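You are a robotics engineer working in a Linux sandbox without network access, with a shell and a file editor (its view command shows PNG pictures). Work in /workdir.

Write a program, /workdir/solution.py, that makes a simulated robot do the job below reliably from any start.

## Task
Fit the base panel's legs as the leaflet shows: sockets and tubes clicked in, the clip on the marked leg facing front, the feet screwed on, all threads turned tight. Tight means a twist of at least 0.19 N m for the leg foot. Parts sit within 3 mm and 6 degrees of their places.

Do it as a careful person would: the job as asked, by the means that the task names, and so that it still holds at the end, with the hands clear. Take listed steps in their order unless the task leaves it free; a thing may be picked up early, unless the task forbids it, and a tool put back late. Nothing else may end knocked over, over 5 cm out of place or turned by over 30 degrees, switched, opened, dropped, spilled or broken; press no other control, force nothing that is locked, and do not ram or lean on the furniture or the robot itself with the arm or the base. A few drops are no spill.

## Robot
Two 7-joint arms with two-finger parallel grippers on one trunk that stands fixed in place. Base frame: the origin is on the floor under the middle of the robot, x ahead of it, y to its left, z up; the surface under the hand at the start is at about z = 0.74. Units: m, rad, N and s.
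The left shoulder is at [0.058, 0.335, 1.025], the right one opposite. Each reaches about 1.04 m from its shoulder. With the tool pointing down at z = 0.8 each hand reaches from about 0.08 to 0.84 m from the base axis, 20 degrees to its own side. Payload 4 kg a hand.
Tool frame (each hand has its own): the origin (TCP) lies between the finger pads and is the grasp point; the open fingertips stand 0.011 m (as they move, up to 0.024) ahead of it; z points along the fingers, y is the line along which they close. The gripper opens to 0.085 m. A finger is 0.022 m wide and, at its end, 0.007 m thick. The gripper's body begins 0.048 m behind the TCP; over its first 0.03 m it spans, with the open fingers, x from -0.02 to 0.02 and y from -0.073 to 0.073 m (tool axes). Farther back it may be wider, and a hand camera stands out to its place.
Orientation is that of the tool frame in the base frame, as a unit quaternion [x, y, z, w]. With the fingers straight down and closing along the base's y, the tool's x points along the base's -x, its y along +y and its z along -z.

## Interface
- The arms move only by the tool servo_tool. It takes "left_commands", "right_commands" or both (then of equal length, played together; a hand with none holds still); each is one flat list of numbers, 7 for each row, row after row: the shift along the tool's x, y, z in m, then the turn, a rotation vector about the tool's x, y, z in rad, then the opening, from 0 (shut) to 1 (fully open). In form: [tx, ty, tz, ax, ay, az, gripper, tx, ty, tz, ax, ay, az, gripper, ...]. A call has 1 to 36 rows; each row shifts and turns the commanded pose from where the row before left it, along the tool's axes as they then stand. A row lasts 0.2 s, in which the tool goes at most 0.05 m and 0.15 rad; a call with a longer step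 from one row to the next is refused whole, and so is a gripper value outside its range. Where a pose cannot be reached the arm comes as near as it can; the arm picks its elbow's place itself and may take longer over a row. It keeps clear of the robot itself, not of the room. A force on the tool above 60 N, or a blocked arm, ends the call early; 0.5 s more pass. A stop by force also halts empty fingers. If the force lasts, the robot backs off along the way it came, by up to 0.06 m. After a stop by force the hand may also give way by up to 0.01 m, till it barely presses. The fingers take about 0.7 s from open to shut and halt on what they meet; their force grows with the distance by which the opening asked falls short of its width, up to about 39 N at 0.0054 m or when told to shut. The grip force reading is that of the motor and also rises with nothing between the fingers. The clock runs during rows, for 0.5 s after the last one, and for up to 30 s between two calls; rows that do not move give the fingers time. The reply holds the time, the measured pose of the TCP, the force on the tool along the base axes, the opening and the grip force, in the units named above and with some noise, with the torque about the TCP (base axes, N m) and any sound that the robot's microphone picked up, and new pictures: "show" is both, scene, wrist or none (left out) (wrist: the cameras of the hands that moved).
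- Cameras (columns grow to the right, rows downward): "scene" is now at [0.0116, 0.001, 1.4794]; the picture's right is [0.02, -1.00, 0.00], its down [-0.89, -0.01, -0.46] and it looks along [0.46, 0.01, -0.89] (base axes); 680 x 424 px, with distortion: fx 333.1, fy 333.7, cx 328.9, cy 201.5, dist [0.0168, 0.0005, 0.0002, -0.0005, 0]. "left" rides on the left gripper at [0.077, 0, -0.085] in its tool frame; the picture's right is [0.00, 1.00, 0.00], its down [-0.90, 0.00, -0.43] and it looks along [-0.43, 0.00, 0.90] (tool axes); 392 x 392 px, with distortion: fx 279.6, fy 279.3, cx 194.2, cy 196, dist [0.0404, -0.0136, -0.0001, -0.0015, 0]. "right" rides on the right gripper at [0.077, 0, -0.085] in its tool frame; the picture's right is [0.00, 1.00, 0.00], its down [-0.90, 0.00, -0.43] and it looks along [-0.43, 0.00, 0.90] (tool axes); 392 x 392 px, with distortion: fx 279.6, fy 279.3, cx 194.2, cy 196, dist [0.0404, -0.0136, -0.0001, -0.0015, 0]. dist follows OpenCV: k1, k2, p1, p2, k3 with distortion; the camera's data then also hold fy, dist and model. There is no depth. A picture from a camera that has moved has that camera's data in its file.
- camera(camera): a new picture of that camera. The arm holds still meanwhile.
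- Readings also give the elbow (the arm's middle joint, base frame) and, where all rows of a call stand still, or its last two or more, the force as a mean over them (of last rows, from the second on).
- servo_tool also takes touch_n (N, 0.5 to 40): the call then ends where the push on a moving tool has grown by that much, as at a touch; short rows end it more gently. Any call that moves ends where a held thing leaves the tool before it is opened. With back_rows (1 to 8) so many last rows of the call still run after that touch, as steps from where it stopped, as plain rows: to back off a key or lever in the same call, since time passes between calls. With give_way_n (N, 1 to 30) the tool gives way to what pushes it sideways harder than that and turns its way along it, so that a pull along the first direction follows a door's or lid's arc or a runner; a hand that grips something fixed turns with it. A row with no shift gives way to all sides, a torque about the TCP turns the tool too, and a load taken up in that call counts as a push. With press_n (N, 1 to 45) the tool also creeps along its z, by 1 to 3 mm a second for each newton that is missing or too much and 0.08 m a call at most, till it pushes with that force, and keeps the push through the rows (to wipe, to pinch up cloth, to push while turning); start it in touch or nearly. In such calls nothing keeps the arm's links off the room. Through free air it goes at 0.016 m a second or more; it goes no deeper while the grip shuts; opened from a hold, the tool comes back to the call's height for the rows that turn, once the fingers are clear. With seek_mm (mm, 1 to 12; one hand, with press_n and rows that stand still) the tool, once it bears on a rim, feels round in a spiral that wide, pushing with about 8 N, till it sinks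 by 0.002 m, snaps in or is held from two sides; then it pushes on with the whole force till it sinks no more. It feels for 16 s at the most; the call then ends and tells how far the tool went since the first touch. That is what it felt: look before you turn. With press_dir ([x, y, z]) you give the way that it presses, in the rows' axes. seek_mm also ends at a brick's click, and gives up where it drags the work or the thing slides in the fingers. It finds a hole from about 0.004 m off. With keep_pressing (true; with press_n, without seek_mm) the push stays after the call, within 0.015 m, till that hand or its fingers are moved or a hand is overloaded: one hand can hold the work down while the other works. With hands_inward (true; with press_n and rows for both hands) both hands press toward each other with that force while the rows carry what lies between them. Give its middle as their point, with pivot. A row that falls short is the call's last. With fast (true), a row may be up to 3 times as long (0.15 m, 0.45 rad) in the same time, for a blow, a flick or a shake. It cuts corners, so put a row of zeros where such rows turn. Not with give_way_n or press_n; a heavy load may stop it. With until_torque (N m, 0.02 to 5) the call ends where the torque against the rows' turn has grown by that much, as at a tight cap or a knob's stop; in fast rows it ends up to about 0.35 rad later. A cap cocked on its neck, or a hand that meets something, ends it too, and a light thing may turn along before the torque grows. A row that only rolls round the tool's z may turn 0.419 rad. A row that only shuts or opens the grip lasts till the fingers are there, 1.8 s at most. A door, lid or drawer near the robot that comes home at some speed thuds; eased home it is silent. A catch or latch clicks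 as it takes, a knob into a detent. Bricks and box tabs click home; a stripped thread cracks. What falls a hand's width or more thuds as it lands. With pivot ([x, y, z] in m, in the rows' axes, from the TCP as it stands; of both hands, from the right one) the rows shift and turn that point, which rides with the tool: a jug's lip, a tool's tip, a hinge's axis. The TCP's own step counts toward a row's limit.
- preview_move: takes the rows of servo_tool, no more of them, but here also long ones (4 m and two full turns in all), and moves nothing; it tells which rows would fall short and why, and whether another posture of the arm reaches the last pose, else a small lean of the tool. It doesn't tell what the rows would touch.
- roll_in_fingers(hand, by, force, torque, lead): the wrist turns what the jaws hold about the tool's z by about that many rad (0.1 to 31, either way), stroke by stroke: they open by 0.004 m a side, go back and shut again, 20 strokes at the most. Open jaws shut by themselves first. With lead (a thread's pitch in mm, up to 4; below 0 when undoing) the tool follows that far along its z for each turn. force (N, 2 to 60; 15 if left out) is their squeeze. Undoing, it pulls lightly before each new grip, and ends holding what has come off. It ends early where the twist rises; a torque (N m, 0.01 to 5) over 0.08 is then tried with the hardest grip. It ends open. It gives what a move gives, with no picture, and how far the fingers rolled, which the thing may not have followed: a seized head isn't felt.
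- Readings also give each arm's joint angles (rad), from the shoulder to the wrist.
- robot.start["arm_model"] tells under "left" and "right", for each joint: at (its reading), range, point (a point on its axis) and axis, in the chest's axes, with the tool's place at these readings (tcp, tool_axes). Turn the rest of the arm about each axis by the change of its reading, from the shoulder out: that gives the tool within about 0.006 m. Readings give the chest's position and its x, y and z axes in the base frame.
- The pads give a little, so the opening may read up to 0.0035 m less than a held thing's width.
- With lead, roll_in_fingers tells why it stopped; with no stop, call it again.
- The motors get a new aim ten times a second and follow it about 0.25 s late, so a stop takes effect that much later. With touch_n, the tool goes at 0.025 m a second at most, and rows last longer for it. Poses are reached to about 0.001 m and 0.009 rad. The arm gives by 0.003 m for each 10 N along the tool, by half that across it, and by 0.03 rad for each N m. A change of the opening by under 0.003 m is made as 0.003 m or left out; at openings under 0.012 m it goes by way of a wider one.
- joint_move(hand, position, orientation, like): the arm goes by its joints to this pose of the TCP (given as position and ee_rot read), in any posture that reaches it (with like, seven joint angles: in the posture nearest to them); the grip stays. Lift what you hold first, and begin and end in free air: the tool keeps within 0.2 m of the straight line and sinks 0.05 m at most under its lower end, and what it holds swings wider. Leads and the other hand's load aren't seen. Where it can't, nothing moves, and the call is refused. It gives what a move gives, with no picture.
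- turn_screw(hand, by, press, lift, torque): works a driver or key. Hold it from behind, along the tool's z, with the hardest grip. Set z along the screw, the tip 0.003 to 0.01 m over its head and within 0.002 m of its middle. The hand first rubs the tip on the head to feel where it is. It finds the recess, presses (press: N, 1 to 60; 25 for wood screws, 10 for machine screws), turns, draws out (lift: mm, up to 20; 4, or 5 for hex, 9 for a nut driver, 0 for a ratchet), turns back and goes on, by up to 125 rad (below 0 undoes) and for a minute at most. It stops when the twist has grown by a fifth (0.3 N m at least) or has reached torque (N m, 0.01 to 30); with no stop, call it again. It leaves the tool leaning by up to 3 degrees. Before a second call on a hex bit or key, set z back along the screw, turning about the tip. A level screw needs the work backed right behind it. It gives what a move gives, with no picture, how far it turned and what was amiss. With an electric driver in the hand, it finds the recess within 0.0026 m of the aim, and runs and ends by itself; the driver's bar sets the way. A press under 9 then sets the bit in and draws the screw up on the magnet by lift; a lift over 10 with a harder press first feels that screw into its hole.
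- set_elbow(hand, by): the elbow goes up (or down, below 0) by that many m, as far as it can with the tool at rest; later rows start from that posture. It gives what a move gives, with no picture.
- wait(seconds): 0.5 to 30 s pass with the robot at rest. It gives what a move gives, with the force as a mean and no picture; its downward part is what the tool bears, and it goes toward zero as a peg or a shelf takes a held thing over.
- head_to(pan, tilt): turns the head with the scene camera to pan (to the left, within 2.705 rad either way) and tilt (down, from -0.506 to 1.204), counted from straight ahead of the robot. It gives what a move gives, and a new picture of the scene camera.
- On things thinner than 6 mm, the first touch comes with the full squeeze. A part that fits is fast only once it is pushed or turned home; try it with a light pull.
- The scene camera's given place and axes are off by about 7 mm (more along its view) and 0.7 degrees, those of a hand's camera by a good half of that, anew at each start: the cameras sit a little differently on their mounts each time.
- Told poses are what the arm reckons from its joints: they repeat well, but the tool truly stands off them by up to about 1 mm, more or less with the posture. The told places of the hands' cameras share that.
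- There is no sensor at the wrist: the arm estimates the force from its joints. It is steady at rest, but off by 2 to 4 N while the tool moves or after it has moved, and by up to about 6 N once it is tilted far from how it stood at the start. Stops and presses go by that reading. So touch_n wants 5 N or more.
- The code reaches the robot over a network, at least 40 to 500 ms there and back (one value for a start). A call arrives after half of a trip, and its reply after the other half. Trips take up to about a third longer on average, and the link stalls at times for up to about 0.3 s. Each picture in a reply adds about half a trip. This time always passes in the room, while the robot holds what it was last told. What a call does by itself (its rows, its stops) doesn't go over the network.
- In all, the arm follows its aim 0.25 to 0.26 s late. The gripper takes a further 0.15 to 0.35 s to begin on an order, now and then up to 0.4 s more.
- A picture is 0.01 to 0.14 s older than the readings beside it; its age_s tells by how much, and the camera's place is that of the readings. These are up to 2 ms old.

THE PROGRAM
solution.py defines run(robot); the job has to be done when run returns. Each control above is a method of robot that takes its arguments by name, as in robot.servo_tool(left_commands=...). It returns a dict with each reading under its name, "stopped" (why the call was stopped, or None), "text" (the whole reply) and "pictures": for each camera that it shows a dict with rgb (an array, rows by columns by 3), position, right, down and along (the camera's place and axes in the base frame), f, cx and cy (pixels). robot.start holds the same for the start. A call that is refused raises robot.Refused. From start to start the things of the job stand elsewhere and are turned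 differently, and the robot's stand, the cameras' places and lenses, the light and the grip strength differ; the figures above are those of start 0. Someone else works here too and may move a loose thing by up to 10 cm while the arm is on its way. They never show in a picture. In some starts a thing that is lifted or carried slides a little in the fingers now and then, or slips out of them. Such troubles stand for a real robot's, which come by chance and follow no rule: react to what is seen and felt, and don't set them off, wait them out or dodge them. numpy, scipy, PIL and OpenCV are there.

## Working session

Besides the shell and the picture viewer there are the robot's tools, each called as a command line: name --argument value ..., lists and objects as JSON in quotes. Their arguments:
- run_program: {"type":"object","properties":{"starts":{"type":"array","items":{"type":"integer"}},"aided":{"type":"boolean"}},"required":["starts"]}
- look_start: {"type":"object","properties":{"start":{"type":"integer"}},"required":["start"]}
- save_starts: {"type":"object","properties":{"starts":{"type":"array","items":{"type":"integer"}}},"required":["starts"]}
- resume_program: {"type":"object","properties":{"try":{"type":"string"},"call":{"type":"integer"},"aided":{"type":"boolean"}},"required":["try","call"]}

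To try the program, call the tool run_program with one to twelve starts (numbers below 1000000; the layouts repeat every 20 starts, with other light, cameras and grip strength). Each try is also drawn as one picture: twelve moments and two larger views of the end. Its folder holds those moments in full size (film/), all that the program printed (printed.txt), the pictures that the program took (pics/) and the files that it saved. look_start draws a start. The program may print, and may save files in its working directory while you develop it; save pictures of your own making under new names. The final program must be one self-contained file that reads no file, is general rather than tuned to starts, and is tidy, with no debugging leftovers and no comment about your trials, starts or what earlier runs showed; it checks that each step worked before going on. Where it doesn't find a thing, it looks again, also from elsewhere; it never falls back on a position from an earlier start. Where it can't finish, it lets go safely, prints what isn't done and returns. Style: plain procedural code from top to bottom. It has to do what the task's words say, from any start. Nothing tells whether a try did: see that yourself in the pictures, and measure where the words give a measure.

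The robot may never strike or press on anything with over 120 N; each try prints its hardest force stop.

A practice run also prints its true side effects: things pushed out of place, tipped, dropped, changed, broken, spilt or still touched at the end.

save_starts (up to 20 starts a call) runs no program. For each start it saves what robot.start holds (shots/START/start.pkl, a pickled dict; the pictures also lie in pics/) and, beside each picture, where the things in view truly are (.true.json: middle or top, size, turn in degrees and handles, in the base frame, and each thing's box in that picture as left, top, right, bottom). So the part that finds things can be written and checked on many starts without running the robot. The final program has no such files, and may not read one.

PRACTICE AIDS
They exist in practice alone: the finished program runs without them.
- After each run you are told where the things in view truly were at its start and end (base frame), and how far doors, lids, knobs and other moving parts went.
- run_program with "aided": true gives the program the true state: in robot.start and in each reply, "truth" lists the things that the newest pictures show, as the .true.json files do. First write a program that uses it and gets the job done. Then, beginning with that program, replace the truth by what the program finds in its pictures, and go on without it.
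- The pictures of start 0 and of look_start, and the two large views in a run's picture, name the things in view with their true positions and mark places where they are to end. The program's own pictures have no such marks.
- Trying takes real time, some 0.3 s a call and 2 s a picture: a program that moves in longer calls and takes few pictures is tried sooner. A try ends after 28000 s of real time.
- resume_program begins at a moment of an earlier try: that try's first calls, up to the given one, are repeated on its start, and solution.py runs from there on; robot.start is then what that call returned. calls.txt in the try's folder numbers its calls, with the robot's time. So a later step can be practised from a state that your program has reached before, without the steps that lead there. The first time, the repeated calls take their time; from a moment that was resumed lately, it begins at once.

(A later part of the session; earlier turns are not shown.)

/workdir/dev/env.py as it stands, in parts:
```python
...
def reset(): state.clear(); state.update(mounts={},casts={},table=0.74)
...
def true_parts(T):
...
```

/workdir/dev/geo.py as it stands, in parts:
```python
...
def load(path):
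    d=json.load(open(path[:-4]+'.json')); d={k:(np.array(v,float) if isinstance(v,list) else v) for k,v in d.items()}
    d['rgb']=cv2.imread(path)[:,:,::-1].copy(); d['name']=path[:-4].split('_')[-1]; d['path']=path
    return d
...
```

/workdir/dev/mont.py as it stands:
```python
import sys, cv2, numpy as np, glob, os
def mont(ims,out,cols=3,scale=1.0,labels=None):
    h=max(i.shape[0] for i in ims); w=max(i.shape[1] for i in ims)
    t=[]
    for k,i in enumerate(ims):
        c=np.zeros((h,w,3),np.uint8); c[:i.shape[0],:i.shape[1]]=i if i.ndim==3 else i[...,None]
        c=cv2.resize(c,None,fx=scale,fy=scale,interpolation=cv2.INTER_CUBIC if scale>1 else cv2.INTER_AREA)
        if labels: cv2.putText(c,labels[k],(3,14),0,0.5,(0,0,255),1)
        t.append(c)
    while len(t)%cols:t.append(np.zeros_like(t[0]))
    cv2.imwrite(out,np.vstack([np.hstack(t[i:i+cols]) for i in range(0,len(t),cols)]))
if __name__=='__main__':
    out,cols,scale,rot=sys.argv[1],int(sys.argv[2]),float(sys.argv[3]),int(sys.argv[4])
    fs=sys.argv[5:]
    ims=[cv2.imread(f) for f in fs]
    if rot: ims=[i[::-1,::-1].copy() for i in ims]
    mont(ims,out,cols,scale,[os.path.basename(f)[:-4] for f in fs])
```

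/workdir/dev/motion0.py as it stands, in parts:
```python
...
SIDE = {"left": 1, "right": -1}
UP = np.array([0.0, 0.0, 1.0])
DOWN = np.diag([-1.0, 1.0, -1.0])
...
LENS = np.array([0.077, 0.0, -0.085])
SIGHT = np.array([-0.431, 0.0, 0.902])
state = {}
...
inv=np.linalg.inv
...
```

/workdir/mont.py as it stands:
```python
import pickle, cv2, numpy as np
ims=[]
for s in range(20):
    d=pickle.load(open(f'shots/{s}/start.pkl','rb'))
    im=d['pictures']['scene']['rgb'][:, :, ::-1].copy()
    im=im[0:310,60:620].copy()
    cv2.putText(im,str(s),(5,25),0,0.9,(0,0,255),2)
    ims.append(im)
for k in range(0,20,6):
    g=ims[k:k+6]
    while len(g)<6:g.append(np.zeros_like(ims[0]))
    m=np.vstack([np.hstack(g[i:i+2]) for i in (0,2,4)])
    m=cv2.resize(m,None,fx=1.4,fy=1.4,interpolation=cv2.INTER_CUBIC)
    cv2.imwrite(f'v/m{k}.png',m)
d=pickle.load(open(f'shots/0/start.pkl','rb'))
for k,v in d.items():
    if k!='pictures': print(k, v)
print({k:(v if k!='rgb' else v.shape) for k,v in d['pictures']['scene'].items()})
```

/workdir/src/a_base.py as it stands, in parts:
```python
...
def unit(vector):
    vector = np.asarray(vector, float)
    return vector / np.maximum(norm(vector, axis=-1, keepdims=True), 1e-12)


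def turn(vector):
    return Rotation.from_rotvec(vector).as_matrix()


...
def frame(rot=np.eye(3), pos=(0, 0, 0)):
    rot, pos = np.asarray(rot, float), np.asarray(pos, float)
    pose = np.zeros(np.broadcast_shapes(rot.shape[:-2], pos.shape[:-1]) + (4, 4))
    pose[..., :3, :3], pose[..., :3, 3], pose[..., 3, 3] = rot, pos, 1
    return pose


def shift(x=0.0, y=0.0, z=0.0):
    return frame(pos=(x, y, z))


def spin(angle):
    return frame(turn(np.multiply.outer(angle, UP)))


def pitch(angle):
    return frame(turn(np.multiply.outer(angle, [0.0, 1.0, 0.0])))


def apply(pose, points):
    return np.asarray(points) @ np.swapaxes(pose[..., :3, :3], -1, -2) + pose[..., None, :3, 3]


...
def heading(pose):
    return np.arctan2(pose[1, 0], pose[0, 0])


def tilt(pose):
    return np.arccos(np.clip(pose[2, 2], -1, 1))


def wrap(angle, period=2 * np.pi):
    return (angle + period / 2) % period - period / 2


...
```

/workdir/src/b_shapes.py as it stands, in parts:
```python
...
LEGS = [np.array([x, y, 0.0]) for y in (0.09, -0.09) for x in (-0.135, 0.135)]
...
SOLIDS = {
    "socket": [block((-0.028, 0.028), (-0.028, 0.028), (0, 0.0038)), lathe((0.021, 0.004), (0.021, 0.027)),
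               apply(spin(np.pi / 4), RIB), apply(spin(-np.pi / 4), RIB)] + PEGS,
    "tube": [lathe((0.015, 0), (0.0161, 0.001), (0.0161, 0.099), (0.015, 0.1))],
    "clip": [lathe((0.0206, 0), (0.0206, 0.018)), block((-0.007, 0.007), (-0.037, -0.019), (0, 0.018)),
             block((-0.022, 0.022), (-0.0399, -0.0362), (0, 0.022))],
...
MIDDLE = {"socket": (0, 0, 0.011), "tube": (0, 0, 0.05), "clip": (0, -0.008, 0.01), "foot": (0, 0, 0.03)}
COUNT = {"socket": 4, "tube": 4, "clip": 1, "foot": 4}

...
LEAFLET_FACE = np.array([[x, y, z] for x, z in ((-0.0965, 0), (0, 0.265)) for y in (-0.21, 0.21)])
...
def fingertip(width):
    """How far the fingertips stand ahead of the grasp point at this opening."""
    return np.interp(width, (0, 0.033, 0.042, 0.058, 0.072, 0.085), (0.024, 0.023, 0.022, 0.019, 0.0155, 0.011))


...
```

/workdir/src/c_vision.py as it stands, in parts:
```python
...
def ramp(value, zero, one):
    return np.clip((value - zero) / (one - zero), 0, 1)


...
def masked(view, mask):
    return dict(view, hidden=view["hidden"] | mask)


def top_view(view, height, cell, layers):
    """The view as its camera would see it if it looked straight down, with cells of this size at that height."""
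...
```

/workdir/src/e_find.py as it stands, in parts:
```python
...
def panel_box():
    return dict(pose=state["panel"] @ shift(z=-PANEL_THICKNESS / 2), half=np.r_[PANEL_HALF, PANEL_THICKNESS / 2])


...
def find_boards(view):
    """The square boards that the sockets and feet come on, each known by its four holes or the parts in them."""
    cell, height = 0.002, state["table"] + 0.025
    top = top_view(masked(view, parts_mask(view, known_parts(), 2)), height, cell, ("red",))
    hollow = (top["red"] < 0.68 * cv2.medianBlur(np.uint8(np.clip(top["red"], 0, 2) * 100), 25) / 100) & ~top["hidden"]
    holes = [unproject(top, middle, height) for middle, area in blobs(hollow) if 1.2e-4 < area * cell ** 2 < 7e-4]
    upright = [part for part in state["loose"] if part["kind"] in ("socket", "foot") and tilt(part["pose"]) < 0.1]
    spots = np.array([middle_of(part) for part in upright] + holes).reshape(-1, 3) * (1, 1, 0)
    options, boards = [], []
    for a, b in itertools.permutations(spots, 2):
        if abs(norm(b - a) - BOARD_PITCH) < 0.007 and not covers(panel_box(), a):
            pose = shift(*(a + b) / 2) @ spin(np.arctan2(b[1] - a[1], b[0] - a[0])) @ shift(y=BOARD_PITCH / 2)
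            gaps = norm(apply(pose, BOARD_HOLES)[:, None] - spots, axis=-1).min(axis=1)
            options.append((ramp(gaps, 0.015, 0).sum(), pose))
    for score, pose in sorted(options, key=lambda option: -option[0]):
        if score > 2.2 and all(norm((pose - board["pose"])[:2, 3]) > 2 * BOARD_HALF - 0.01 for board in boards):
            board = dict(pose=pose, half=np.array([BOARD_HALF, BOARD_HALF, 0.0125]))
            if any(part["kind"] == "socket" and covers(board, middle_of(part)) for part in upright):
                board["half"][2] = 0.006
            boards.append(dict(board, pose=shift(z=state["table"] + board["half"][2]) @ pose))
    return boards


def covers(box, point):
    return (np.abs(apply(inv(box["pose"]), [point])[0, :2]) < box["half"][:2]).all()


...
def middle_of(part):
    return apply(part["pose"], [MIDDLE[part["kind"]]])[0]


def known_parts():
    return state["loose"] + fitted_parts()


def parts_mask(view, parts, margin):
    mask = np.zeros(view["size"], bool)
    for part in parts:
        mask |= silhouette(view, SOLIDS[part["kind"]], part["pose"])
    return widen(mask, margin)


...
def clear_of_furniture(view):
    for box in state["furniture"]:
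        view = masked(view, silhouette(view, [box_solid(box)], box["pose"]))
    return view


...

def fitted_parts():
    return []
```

View /workdir/v/a.png

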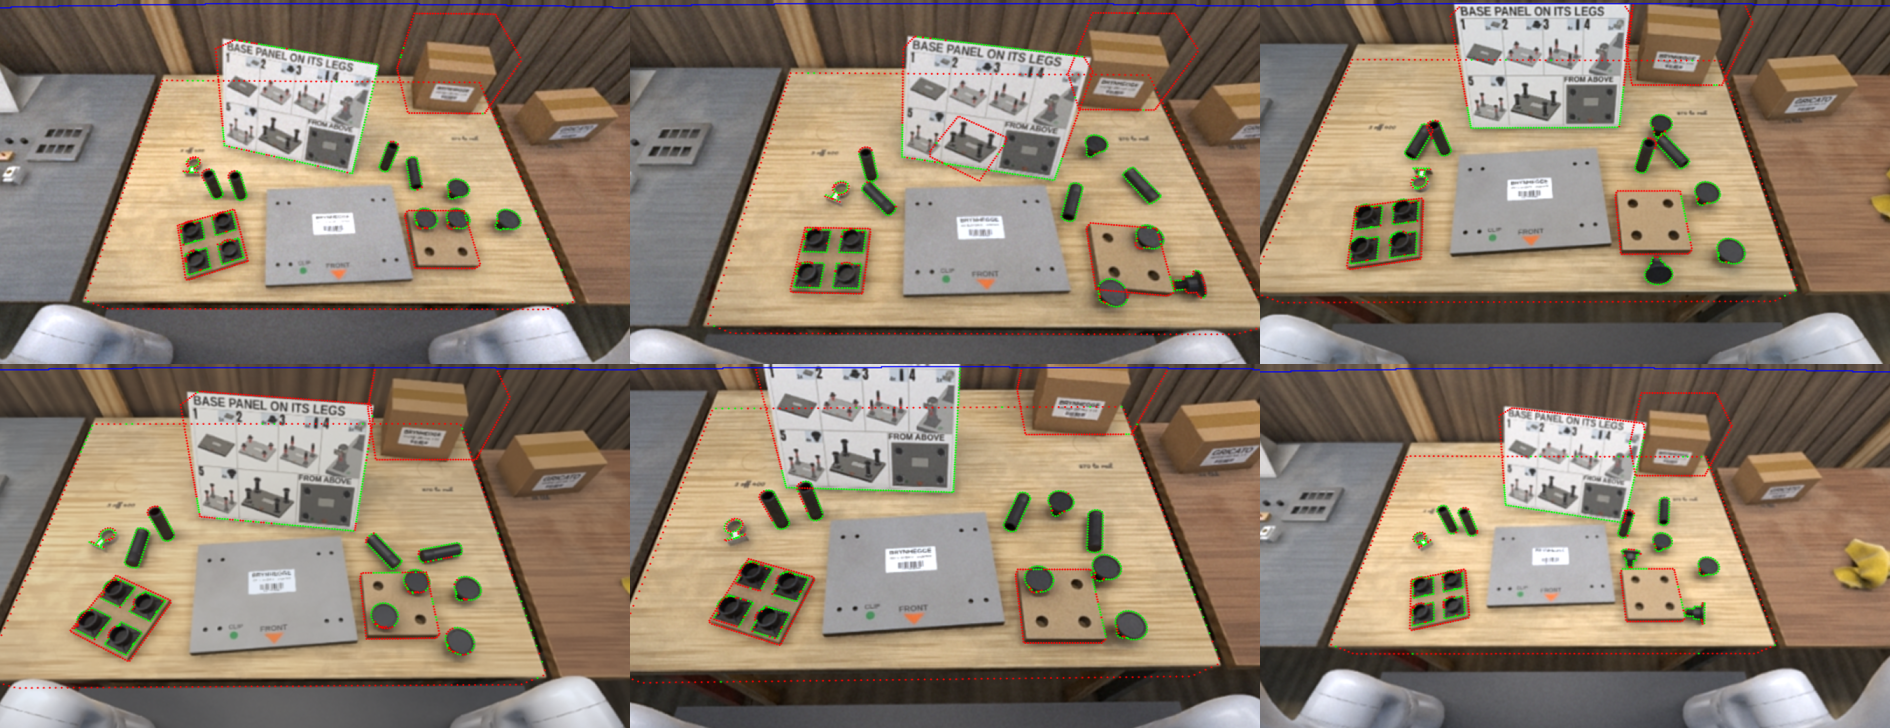

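```bash
cd /workdir; python3 - <<'E'
s=open('src/e_find.py').read()
s=s.replace('top = top_view(masked(view, parts_mask(view, known_parts(), 2)), height, cell, ("red",))','top = top_view(masked(clear_of_furniture(view), parts_mask(view, known_parts(), 2)), height, cell, ("red",))')
s=s.replace("< 0.007 and not covers(panel_box(), a):",'< 0.007 and covers(state["top"], a) and not covers(panel_box(), a):')
s=s.replace('''def fitted_parts():
    return []


''','')
s=s.replace('''def known_parts():''','''def seat(kind, leg):
    """Where this kind of part sits on this leg when it is home."""
    return state["panel"] @ shift(*LEGS[leg] + SEAT_HEIGHT[kind] * UP)


def fitted_parts():
    return [dict(kind=kind, leg=leg, pose=seat(kind, leg) @ offset) for (kind, leg), offset in state["fitted"].items()]


def known_parts():''')
open('src/e_find.py','w').write(s)
s=open('src/b_shapes.py').read()
s=s.replace('COUNT = {','''SEAT_HEIGHT = {"socket": 0.0, "tube": 0.005, "clip": 0.028, "foot": 0.083}
COUNT = {''')
open('src/b_shapes.py','w').write(s)
E
cat > src/f_reach.py <<'E'
# ---------------------------------------------------------------- reach and clearance

UPPER_ARM, FOREARM, HAND_LENGTH = 0.4215, 0.3145, 0.3095
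NEAREST, FARTHEST = 0.25, 0.727
FULL_OPENING = 0.085

# Balls (x, y, z, radius) that wrap a carried part.
WRAPS = {
    "socket": [(0, 0, 0.01, 0.023)] + [(x, y, 0.002, 0.012) for x in (-0.02, 0.02) for y in (-0.02, 0.02)],
    "tube": [(0, 0, z, 0.018) for z in np.linspace(0.012, 0.088, 5)],
    "clip": [(0, 0, 0.009, 0.022), (-0.013, -0.036, 0.011, 0.014), (0.013, -0.036, 0.011, 0.014)],
    "foot": [(0, 0, 0.01, 0.012), (0, 0, 0.04, 0.03)],
}


def wrist_span(hand, tools):
    shoulder = state["chest"] + (0.058, 0.335 * SIDE[hand], 0)
    return tools[..., :3, 3] - HAND_LENGTH * tools[..., :3, 2] - shoulder


def posture(hand, tools, swivel=0.3):
    """Shoulder-to-wrist distance and the three wrist joints for tool poses, with the elbow up and swung out."""
    fingers, closing, span = tools[..., :3, 2], tools[..., :3, 1], wrist_span(hand, tools)
    reach = norm(span, axis=-1, keepdims=True)
    along = span / reach
    up = unit(UP - along * along[..., 2:])
    outward = np.cos(swivel) * up + np.sin(swivel) * SIDE[hand] * np.cross(up, along)
    ahead = np.clip((reach ** 2 + UPPER_ARM ** 2 - FOREARM ** 2) / (2 * reach), -UPPER_ARM, UPPER_ARM)
    forearm = unit(span - ahead * along - np.sqrt(UPPER_ARM ** 2 - ahead ** 2) * outward)
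    elbow_hinge, wrist_hinge = np.cross(along, outward), unit(np.cross(fingers, forearm))

    def angle(a, b, axis):
        return np.arctan2((np.cross(a, b) * axis).sum(axis=-1), (a * b).sum(axis=-1))

    bend = np.arccos(np.clip((forearm * fingers).sum(axis=-1), -1, 1))
    return reach[..., 0], angle(elbow_hinge, wrist_hinge, forearm), bend, SIDE[hand] * angle(wrist_hinge, closing, fingers)


def burden(value, easy, limit):
    """0 up to the easy value, rising to 1 at the limit, and infinite beyond it."""
    share = np.maximum((value - easy) / (limit - easy), 0)
    return np.where(share > 1, np.inf, share ** 2)


def strain(hand, tools, any_roll=False):
    """How hard the tool poses are for the arm: 0 for easy, infinite for out of reach."""
    total = burden(wrist_span(hand, tools)[..., 0], 0.16, 0.08)
    for swivel in (0.1, 0.45):
        reach, twist, bend, roll = posture(hand, tools, swivel)
        total = total + 0.5 * (burden(reach, 0.69, FARTHEST + 0.001) + burden(reach, 0.28, NEAREST - 0.001)
                               + burden(bend, 1.8, 2.0) + burden(bend, 0.4, 0.12) + burden(np.abs(twist), 1.5, 2.5)
                               + (0 if any_roll else burden(np.abs(roll), 2.3, 2.9)))
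    return total


def hand_balls(width, held=None):
    """Balls (x, y, z, radius) in the tool's frame that wrap the hand, the wrist, the cameras and a held part."""
    y, tip = width / 2, fingertip(width)
    half = [(x, y + 0.00375, tip - z, 0.00375) for x in (-0.0078, 0, 0.0078) for z in (0.0034, 0.013, 0.023, 0.033)]
    half += [(0, y + 0.008, tip - 0.018, 0.007), (0, 0.03, -0.085, 0.028), (0.058, 0.025, -0.17, 0.028)]
    half += [(side * x, *rest) for side in (-1, 1) for x, *rest in (
        (0.006, y + 0.011, tip - 0.032, 0.009), (0.008, y + 0.015, tip - 0.048, 0.013),
        (0.006, 0.6 * y + 0.03, -0.06, 0.017), (0.008, 0.022, -0.056, 0.013), (0.008, 0.007, -0.056, 0.013))]
    middle = [(0, 0, -0.105, 0.04), (0, 0, -0.14, 0.047), (0, 0, -0.19, 0.048), (0, 0, -0.24, 0.05), (0, 0, -0.3, 0.06),
              (0.085, 0, -0.098, 0.024), (0.055, 0, -0.12, 0.022)]
    balls = np.vstack([half, np.array(half) * (1, -1, 1, 1), middle])
    if held is not None:
        wrap_balls = np.array(WRAPS[held["kind"]], float)
        balls = np.vstack([balls, np.c_[apply(held["grip"], wrap_balls[:, :3]), wrap_balls[:, 3]]])
    return balls


def part_obstacles(part):
    """A part as boxes and cylinders; a socket's ribs and pegs are left out."""
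    obstacles = []
    for solid in SOLIDS[part["kind"]][:2 if part["kind"] == "socket" else None]:
        low, high = solid.min(axis=0), solid.max(axis=0)
        obstacles.append(dict(pose=part["pose"] @ shift(*(low + high) / 2), half=(high - low) / 2, round=len(solid) > 8))
    return obstacles


def obstacles(parts=None):
    """All that stands on the table, with these parts (the known ones by default), and the table itself."""
    table = dict(pose=shift(z=state["table"] - 1), half=np.array([5.0, 5.0, 1.0]))
    parts = known_parts() if parts is None else parts
    return [table, panel_box()] + state["boards"] + state["furniture"] + [o for p in parts for o in part_obstacles(p)]


def clearance(balls, tools, things):
    """For each tool pose, the least gap between the balls and the things; gaps over 0.06 m count as 0.06 m."""
    points = apply(tools, balls[:, :3]).astype(np.float32)
    least = np.full(points.shape[:-1], 0.06, np.float32)
    for thing in things:
        near = ((points - thing["pose"][:3, 3].astype(np.float32)) ** 2).sum(axis=-1) < (norm(thing["half"]) + 0.12) ** 2
        local = np.abs(apply(inv(thing["pose"]), points[near]))
        if thing.get("round"):
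            excess = np.c_[np.hypot(local[:, 0], local[:, 1]), local[:, 2]] - thing["half"][1:]
        else:
            excess = local - thing["half"]
        gap = norm(np.maximum(excess, 0), axis=1) + np.minimum(excess.max(axis=1), 0)
        least[near] = np.minimum(least[near], gap - np.broadcast_to(balls[:, 3], near.shape)[near])
    return least.min(axis=-1)


def lean_and_twist(pose):
    """A tool's orientation as a lean away from straight down after a twist about the vertical."""
    lean = unit(np.cross(-UP, pose[:3, 2])) * np.arccos(np.clip(-pose[2, 2], -1, 1))
    return lean, heading(turn(-lean) @ pose[:3, :3] @ DOWN)


def glide(start, end, turns=0, step=0.035):
    """Poses from one (left out) to another, with that many extra turns about the vertical."""
    (lean0, twist0), (lean1, twist1) = lean_and_twist(start), lean_and_twist(end)
    twist = wrap(twist1 - twist0) + 2 * np.pi * turns
    count = max(norm((end - start)[:3, 3]) / step, (abs(twist) + norm(lean1 - lean0)) / 0.14)
    share = np.linspace(0, 1, int(count) + 2)[1:, None]
    return frame(turn(lean0 + share * (lean1 - lean0)) @ turn(UP * (twist0 + share * twist)) @ DOWN,
                 start[:3, 3] + share * (end - start)[:3, 3])


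def within_reach(hand, tools):
    """The tool poses, moved level toward or away from the shoulder where they lie out of reach."""
    span = wrist_span(hand, tools)
    level = norm(span[:, :2], axis=1)
    limits = [np.sqrt(np.maximum(limit ** 2 - span[:, 2] ** 2, 0.03)) for limit in (NEAREST, FARTHEST)]
    tools = tools.copy()
    tools[:, :2, 3] += span[:, :2] * (np.clip(level, *limits) / level - 1)[:, None]
    return tools


def find_route(hand, start, goal, roll, balls):
    """The easiest free way for the tool: straight, or up, across and down, if need be by an easy posture."""
    things = obstacles()
    margin = min(0.015, clearance(balls, np.array([start, goal]), things).min() - 0.003)
    top, best = max(start[2, 3], goal[2, 3]), (np.inf, None)
    for by_hub, height in itertools.product((False, True), [None] + [top + rise for rise in (0, 0.04, 0.08, 0.13, 0.2)]):
        ends = [end if height is None else shift(z=height - end[2, 3]) @ end for end in (start, goal)]
        for turns in (0, -1, 1):
            across = glide(*ends, turns)
            if by_hub:
                hub = shift(0.42, 0.2 * SIDE[hand], across[len(across) // 2, 2, 3])
                hub = hub @ spin(lean_and_twist(across[len(across) // 2])[1]) @ frame(DOWN)
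                across = np.concatenate([glide(ends[0], hub), glide(hub, ends[1])])
            path = np.concatenate([glide(start, ends[0]), ends[:1], across, ends[1:], glide(ends[1], goal)])
            path = np.concatenate([within_reach(hand, path[:-1]), [goal]])
            rolls = np.unwrap(posture(hand, np.concatenate([[start], path]))[3])
            rolls += roll - rolls[0] - wrap(roll - rolls[0])
            cost = 0.02 * len(path) + np.minimum(strain(hand, path, any_roll=True), 6).max()
            cost += 30 * max(np.abs(rolls[3:]).max() - max(2.8, abs(rolls[0])), 0)
            if cost < best[0] and abs(rolls[-1]) < np.pi:
                gaps = clearance(balls, path, things)
                cost += ramp(gaps, 0.035, 0.015).sum() * 0.05
                if cost < best[0] and gaps.min() > margin:
                    best = (cost, path)
    return best[1] if best[0] < 12 else None


E
cat > src/g_plan.py <<'E'
# ---------------------------------------------------------------- choosing grasps

# Where the pads take a part: the point between them in the part's frame, how far behind the fingertips
# it lies, the part's width there, the step in degrees between grasps round its axis, and a cost.
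HOLDS = {
    "socket": [((0, 0, 0.0185), 0.012, 0.042, 90, 0), ((0, 0, 0.022), 0.012, 0.042, 90, 0.2),
               ((0, 0, 0.02), 0.006, 0.042, 90, 0.6), ((0, 0, 0.002), 0.01, 0.056, 90, 3)],
    "tube": [((0, 0, 0.064), 0.019, 0.033, 15, 0), ((0, 0, 0.078), 0.019, 0.033, 15, 0.1),
             ((0, 0, 0.064), 0.007, 0.033, 15, 0.3), ((0, 0, 0.048), 0.007, 0.033, 15, 0.6),
             ((0, 0, 0.08), 0.007, 0.033, 15, 0.6)],
    "clip": [((0, -0.0097, 0.014), 0.009, 0.0605, 180, 0)],
    "foot": [((0, 0, 0.0455), 0.016, 0.058, 15, 0), ((0, 0, 0.0455), 0.009, 0.058, 15, 0.3),
             ((0, 0, 0.028), 0.007, 0.035, 15, 3)],
}
SPARE_OPENING = 0.014
MOUTH_HEIGHT = {"socket": 0.01, "tube": 0.023, "clip": 0.077, "foot": 0.022}
CLIP_DROP = 0.014
HOVER = 0.025


def upright_roll(part):
    """The part's pose, with a round part rolled about its axis so that its y axis lies level."""
    pose = part["pose"]
    if part["kind"] in ("tube", "foot") and 0.05 < tilt(pose) < np.pi - 0.05:
        return pose @ spin(np.arctan2(pose[2, 1], pose[2, 0]))
    return pose


def grasps(part, hands, others):
    """Ways to take the part: the hand, the part's pose in the tool's frame, its width there and a cost."""
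    pose, things, found = upright_roll(part), obstacles(others), []
    for point, depth, width, step, cost in HOLDS[part["kind"]]:
        rolls, leans = np.radians(np.array(list(itertools.product(range(0, 360, step), range(-180, 180, 6))))).T
        tools = pose @ shift(*point) @ spin(rolls) @ frame(DOWN) @ pitch(-leans) @ shift(z=depth - fingertip(width))
        tools = tools[(tools[:, 2, 2] < -0.45) & (np.abs(tools[:, 2, 1]) < 0.25 + 0.2 * (part["kind"] == "socket"))]
        for hand in hands:
            costs = cost + np.maximum(strain(hand, tools), strain(hand, shift(z=0.07) @ tools))
            ways, costs = tools[np.isfinite(costs)], costs[np.isfinite(costs)]
            if not len(ways):
                continue
            balls = hand_balls(width + SPARE_OPENING)
            descent = np.array([shift(z=rise) @ ways for rise in (0, 0.015, 0.03, 0.05, 0.07)])
            costs += burden(clearance(balls, descent, things[1:]).min(axis=0), 0.012, 0.002)
            costs += 0.2 * burden(np.minimum(clearance(balls, descent, part_obstacles(part)).min(axis=0),
                                             clearance(hand_balls(width), ways, things[:1])), 0.003, 0.0015)
            costs += np.arccos(-ways[:, 2, 2]) ** 2 + 4 * np.abs(ways[:, 2, 1])
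            found += [dict(hand=hand, grip=inv(way) @ pose, width=width, cost=cost, tool=way)
                      for way, cost in zip(ways, costs) if np.isfinite(cost)]
    return sorted(found, key=lambda grasp: grasp["cost"])


def placing_costs(hand, tools, width, rise, things):
    """The cost of bringing the tool down to each of these poses from that far above, and of letting go there."""
    costs = np.maximum(strain(hand, tools), strain(hand, shift(z=rise) @ tools))
    ok = np.isfinite(costs)
    if ok.any():
        descent = np.array([shift(z=share * rise) @ tools[ok] for share in (0, 0.5, 1)])
        costs[ok] += burden(clearance(hand_balls(width + SPARE_OPENING), descent, things).min(axis=0), 0.02, 0.004)
    return costs


def fittings(kind, leg, grasp):
    """The turns of the part about its leg in which this grasp can fit it, with their costs."""
    turns = np.radians(np.arange(0, 360, {"socket": 180, "clip": 360}.get(kind, 15)))
    seats = seat(kind, leg) @ shift(z=CLIP_DROP * (kind == "clip")) @ spin(turns)
    tools = seats @ inv(grasp["grip"])
    things = obstacles([part for part in known_parts() if part.get("leg") != leg])[2:]
    costs = placing_costs(grasp["hand"], tools, grasp["width"], MOUTH_HEIGHT[kind] + HOVER, things)
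    body = hand_balls(grasp["width"])
    costs += burden(clearance(body[body[:, 2] < -0.05], tools, [panel_box()]), 0.02, 0.008)
    eyes = apply(tools, [LENS])[:, 0]
    beyond = seats[:, :3, 3] + unit((seats[:, :3, 3] - eyes) * (1, 1, 0)) * 0.07
    costs += 0.4 * np.array([not covers(panel_box(), point) for point in beyond])
    return turns, costs + 3 * np.arccos(-tools[:, 2, 2]) ** 2


def plan_fitting(part, legs, hands=SIDE):
    """The cheapest grasp with which the part can go straight to one of these legs, or None."""
    best = None
    for grasp in grasps(part, hands, [other for other in known_parts() if other is not part]):
        lean = np.arccos(np.clip(-grasp["grip"][2, 2], -1, 1))
        if grasp["width"] == HOLDS[part["kind"]][0][2] and lean < 1.65 and (best is None or grasp["cost"] + 3 * lean ** 2 < best["total"]):
            for leg in legs:
                total = grasp["cost"] + fittings(part["kind"], leg, grasp)[1].min()
                if total < (np.inf if best is None else best["total"]):
                    best = dict(grasp, leg=leg, total=total)
    return best


E
python3 - <<'E'
s=open('/workdir/src/f_reach.py').read()
s=s.replace("FULL_OPENING = 0.085\n","FULL_OPENING = 0.085\nLENS, SIGHT = np.array([0.077, 0.0, -0.085]), np.array([-0.431, 0.0, 0.902])\n")
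open('/workdir/src/f_reach.py','w').write(s)
E
cat >> dev/env.py <<'E'
import json
def world_from_truth(s):
    th={}
    for c in ('scene','left','right'):
        for t in json.load(open(f'/workdir/shots/{s}/pics/000_{c}.true.json'))['things']: th[(t['name'],tuple(t['centre']))]=t
    T=list(th.values()); reset(); P=[t for t in T if 'panel' in t['name']][0]
    state.update(chest=np.array([0,0,1.025]),fitted={},panel=shift(*P['centre'])@shift(z=.009)@spin(np.radians(P['yaw'])),loose=true_parts(T),top=dict(pose=shift(.6,0,.7),half=np.array([.42,.62,.04])))
    state['boards']=[dict(pose=shift(*t['centre'])@spin(np.radians(t['yaw'])),half=np.array(t['size'])/2) for t in T if 'board' in t['name']]
    lf=[t for t in T if t['name']=='leaflet']; c,y=(lf[0]['centre'],lf[0]['yaw']) if lf else ([P['centre'][0]+(0.33 if abs(abs(P['yaw'])-90)>30 else 0.29),P['centre'][1]],-90)
    lean = shift(x=LEAFLET_FACE[0, 0]) @ pitch(np.arctan2(-LEAFLET_FACE[0, 0], LEAFLET_FACE[2, 2]))
    state['furniture']=[dict(pose=shift(c[0],c[1],.74)@spin(np.radians(y+90))@lean@shift(0.06,0,0.141),half=np.array([0.06, 0.21, 0.141]))]
    for p in state['loose']: p.update(merit=1,odds=1,views=2)
E
cat > dev/t_plan.py <<'E'
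from env import *
for s in map(int,sys.argv[1:]):
    world_from_truth(s); o=[]; t0=time.time()
    for kind in COUNT:
        legs=[2] if kind=='clip' else [0,1,2,3]
        while legs:
            plans=[(plan_fitting(p,legs),p) for p in state['loose'] if p['kind']==kind]
            ok=[x for x in plans if x[0]]
            if not ok: o.append(f'NO-{kind}x{len(plans)}'+str([(middle_of(p)[:2].round(2).tolist(),p['tilt']) for _,p in plans])); state['loose']=[p for p in state['loose'] if p['kind']!=kind]; state['fitted'].update({(kind,l):np.eye(4) for l in legs}); break
            pl,p=min(ok,key=lambda x:x[0]['total']-6*(x[1]['tilt']>30))
            g=inv(pl['grip']); lean=np.degrees(np.arccos(np.clip(-g[2,2],-1,1)))*np.sign(-g[2,0])
            o.append(f"{kind[0]}{pl['hand'][0].upper()}{pl['leg']}:{lean:.0f}/{pl['total']:.1f}")
            state['loose']=[q for q in state['loose'] if q is not p]; legs.remove(pl['leg']); state['fitted'][kind,pl['leg']]=np.eye(4)
    print(s,f'{time.time()-t0:.0f}s',*o,flush=True)
E
export OPENBLAS_NUM_THREADS=1; (python3 dev/t_plan.py 10 11 12 13 14 15 16 17 18 19 >/tmp/o1 2>&1 &  python3 dev/t_plan.py 0 1 2 3 4 5 6 7 8 9; wait; cat /tmp/o1)
```

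```text
0 10s sL1:0/0.0 sL0:6/0.0 sL3:6/0.0 sR2:-12/0.3 tR1:30/2.4 tL0:66/5.3 tL3:0/0.0 tL2:-48/3.8 cL2:0/0.4 fR1:0/0.0 fL0:0/0.0 fR3:0/0.0 fL2:-6/0.0
1 13s sL1:0/0.1 sL3:0/0.1 sL0:0/0.2 sL2:0/0.3 tL1:-60/4.7 tR3:66/5.3 tL0:0/0.0 tR2:0/0.0 cL2:6/0.3 fL0:-48/4.2 fR1:0/0.0 fR2:0/0.0 fR3:6/0.0
2 16s sR2:0/0.1 sL1:0/0.1 sL3:0/0.2 sR0:-12/0.4 tR1:42/2.9 tL2:60/4.5 tR3:0/0.0 tL0:-6/0.0 cL2:12/0.2 fL1:0/0.0 fL3:0/0.0 fR2:-6/0.0 fR0:-6/0.1
3 17s sR0:0/0.1 sR2:0/0.1 sL3:0/0.1 sL1:0/0.2 tL0:36/2.8 tL2:0/0.0 tR1:0/0.0 tL3:0/0.0 cL2:0/0.4 fR0:0/0.0 fR1:0/0.0 fR3:0/0.0 fR2:0/0.0
4 13s sR0:0/0.0 sR2:0/0.0 sL3:0/0.0 sR1:0/0.0 tL0:42/3.0 tR1:48/3.7 tL2:72/5.8 tL3:0/0.0 cR2:-12/0.2 fR0:-18/1.0 fR2:0/0.0 fR1:0/0.0 fL3:-12/0.2
5 15s sL1:0/0.0 sL3:0/0.0 sL0:6/0.0 sR2:-6/0.0 tL0:42/2.9 tR1:-54/3.7 tL3:0/0.0 tL2:0/0.0 cL2:0/0.4 fR1:0/0.0 fR3:0/0.0 fL0:0/0.0 fR2:6/0.1
6 19s sR2:0/0.1 sL1:0/0.1 sL0:0/0.1 sL3:6/0.2 tR1:-54/3.4 tL0:0/0.0 tR3:0/0.0 tL2:0/0.0 cL2:12/0.3 fR2:0/0.0 fR1:0/0.0 fR3:-6/0.0 fL0:0/0.1
7 16s sL1:0/0.0 sL3:0/0.0 sL0:6/0.0 sL2:6/0.1 tL0:42/3.9 tL1:-6/0.0 tL3:0/0.0 tR2:-6/0.0 cL2:12/0.2 fL0:-36/3.5 fR2:0/0.0 fR1:0/0.0 fR3:72/6.5
8 18s sL1:6/0.2 sL2:6/0.2 sL0:-6/0.2 sL3:6/0.2 tR0:30/2.3 tR2:-72/5.9 tR1:-6/0.0 tL3:-6/0.0 cL2:-6/0.0 fR1:6/0.0 fR3:-6/0.0 fL0:-6/0.0 fL2:-12/0.2
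9 19s sR0:0/0.0 sR2:0/0.0 sL1:6/0.0 sL3:12/0.3 tL1:-48/3.2 tR2:0/0.0 tR3:0/0.0 tL0:78/6.6 cL2:0/0.4 fR2:0/0.0 fL1:0/0.0 fR0:-6/0.0 fR3:6/0.0
<string>:923: RuntimeWarning: invalid value encountered in arccos
10 8s sR0:0/0.1 sL1:0/0.1 sL3:0/0.1 sR2:-12/0.4 tR1:-42/2.6 tR3:42/2.9 tL0:-54/3.4 tL2:-90/9.2 cL2:0/0.4 fR0:-24/3.3 fR1:6/0.0 fL2:6/0.0 fR3:12/0.2
<string>:895: RuntimeWarning: invalid value encountered in arccos
11 12s sR0:0/0.1 sR1:0/0.1 sL3:0/0.1 sR2:-6/0.2 tL2:42/2.8 tL1:0/0.0 tL3:0/0.0 NO-tubex1[([0.49, -0.32], 90)] cL2:0/0.4 fR0:0/0.0 fR1:0/0.0 fR2:0/0.0 fL3:0/0.0
12 10s sL1:0/0.1 sL3:0/0.1 sR0:-6/0.2 sR2:-18/0.6 tR1:36/2.6 tL0:-48/3.0 tR3:-48/3.3 tL2:78/7.3 cL2:12/0.6 fL1:0/0.0 fR2:6/0.0 fR3:6/0.0 fR0:-6/0.2
13 15s sL1:0/0.0 sL3:0/0.0 sR0:-6/0.0 sL2:6/0.1 tR1:-54/3.8 tL3:0/0.0 tL0:-66/5.3 tR2:-6/0.0 cL2:12/0.3 fR2:0/0.0 fR1:0/0.0 fL0:-6/0.1 fR3:6/0.1
14 17s sR0:0/0.1 sL3:0/0.1 sL2:0/0.1 sL1:-6/0.3 tL0:30/3.0 tR2:0/0.0 tR1:0/0.0 tL3:-6/0.0 cL2:0/0.4 fR0:-30/3.4 fR2:0/0.0 fR1:-6/0.0 fR3:6/0.1
15 15s sR0:0/0.1 sR1:0/0.1 sL2:0/0.1 sL3:0/0.1 tR3:30/2.3 tR1:-60/4.4 tR0:-60/4.6 tL2:-6/0.0 cL2:0/0.0 fR3:0/0.0 fR0:0/0.0 fL1:-6/0.1 fR2:6/0.1
16 17s sR0:0/0.1 sL1:0/0.1 sR2:0/0.1 sL3:6/0.2 tR1:-66/5.3 tL3:-6/0.0 tL0:0/0.0 tR2:6/0.0 cL2:12/0.3 fL3:0/0.0 fR1:-6/0.0 fR2:-6/0.0 fR0:6/0.1
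17 17s sL0:0/0.1 sL1:0/0.1 sR2:0/0.2 sL3:6/0.2 tR1:-48/3.9 tR3:42/2.9 tL0:0/0.0 tL2:0/0.0 cL2:6/0.2 fR2:0/0.0 fL3:0/0.0 fR1:-6/0.0 fR0:-12/0.2
18 15s sR0:0/0.1 sL1:0/0.1 sL3:0/0.1 sL2:0/0.2 tL0:30/2.2 tR1:60/4.5 tL3:0/0.0 tL2:0/0.0 cL2:12/0.3 fR2:0/0.0 fR3:0/0.0 fR1:0/0.0 fL0:0/0.0
19 16s sL1:0/0.1 sL0:0/0.1 sL3:6/0.2 sR2:-12/0.4 tR1:-54/3.7 tL0:0/0.0 tL3:0/0.0 tL2:0/0.0 cL2:0/0.4 fR2:0/0.0 fR1:0/0.0 fL0:0/0.0 fR3:6/0.0<string>:923: RuntimeWarning: invalid value encountered in arccos
<string>:895: RuntimeWarning: invalid value encountered in arccos
```

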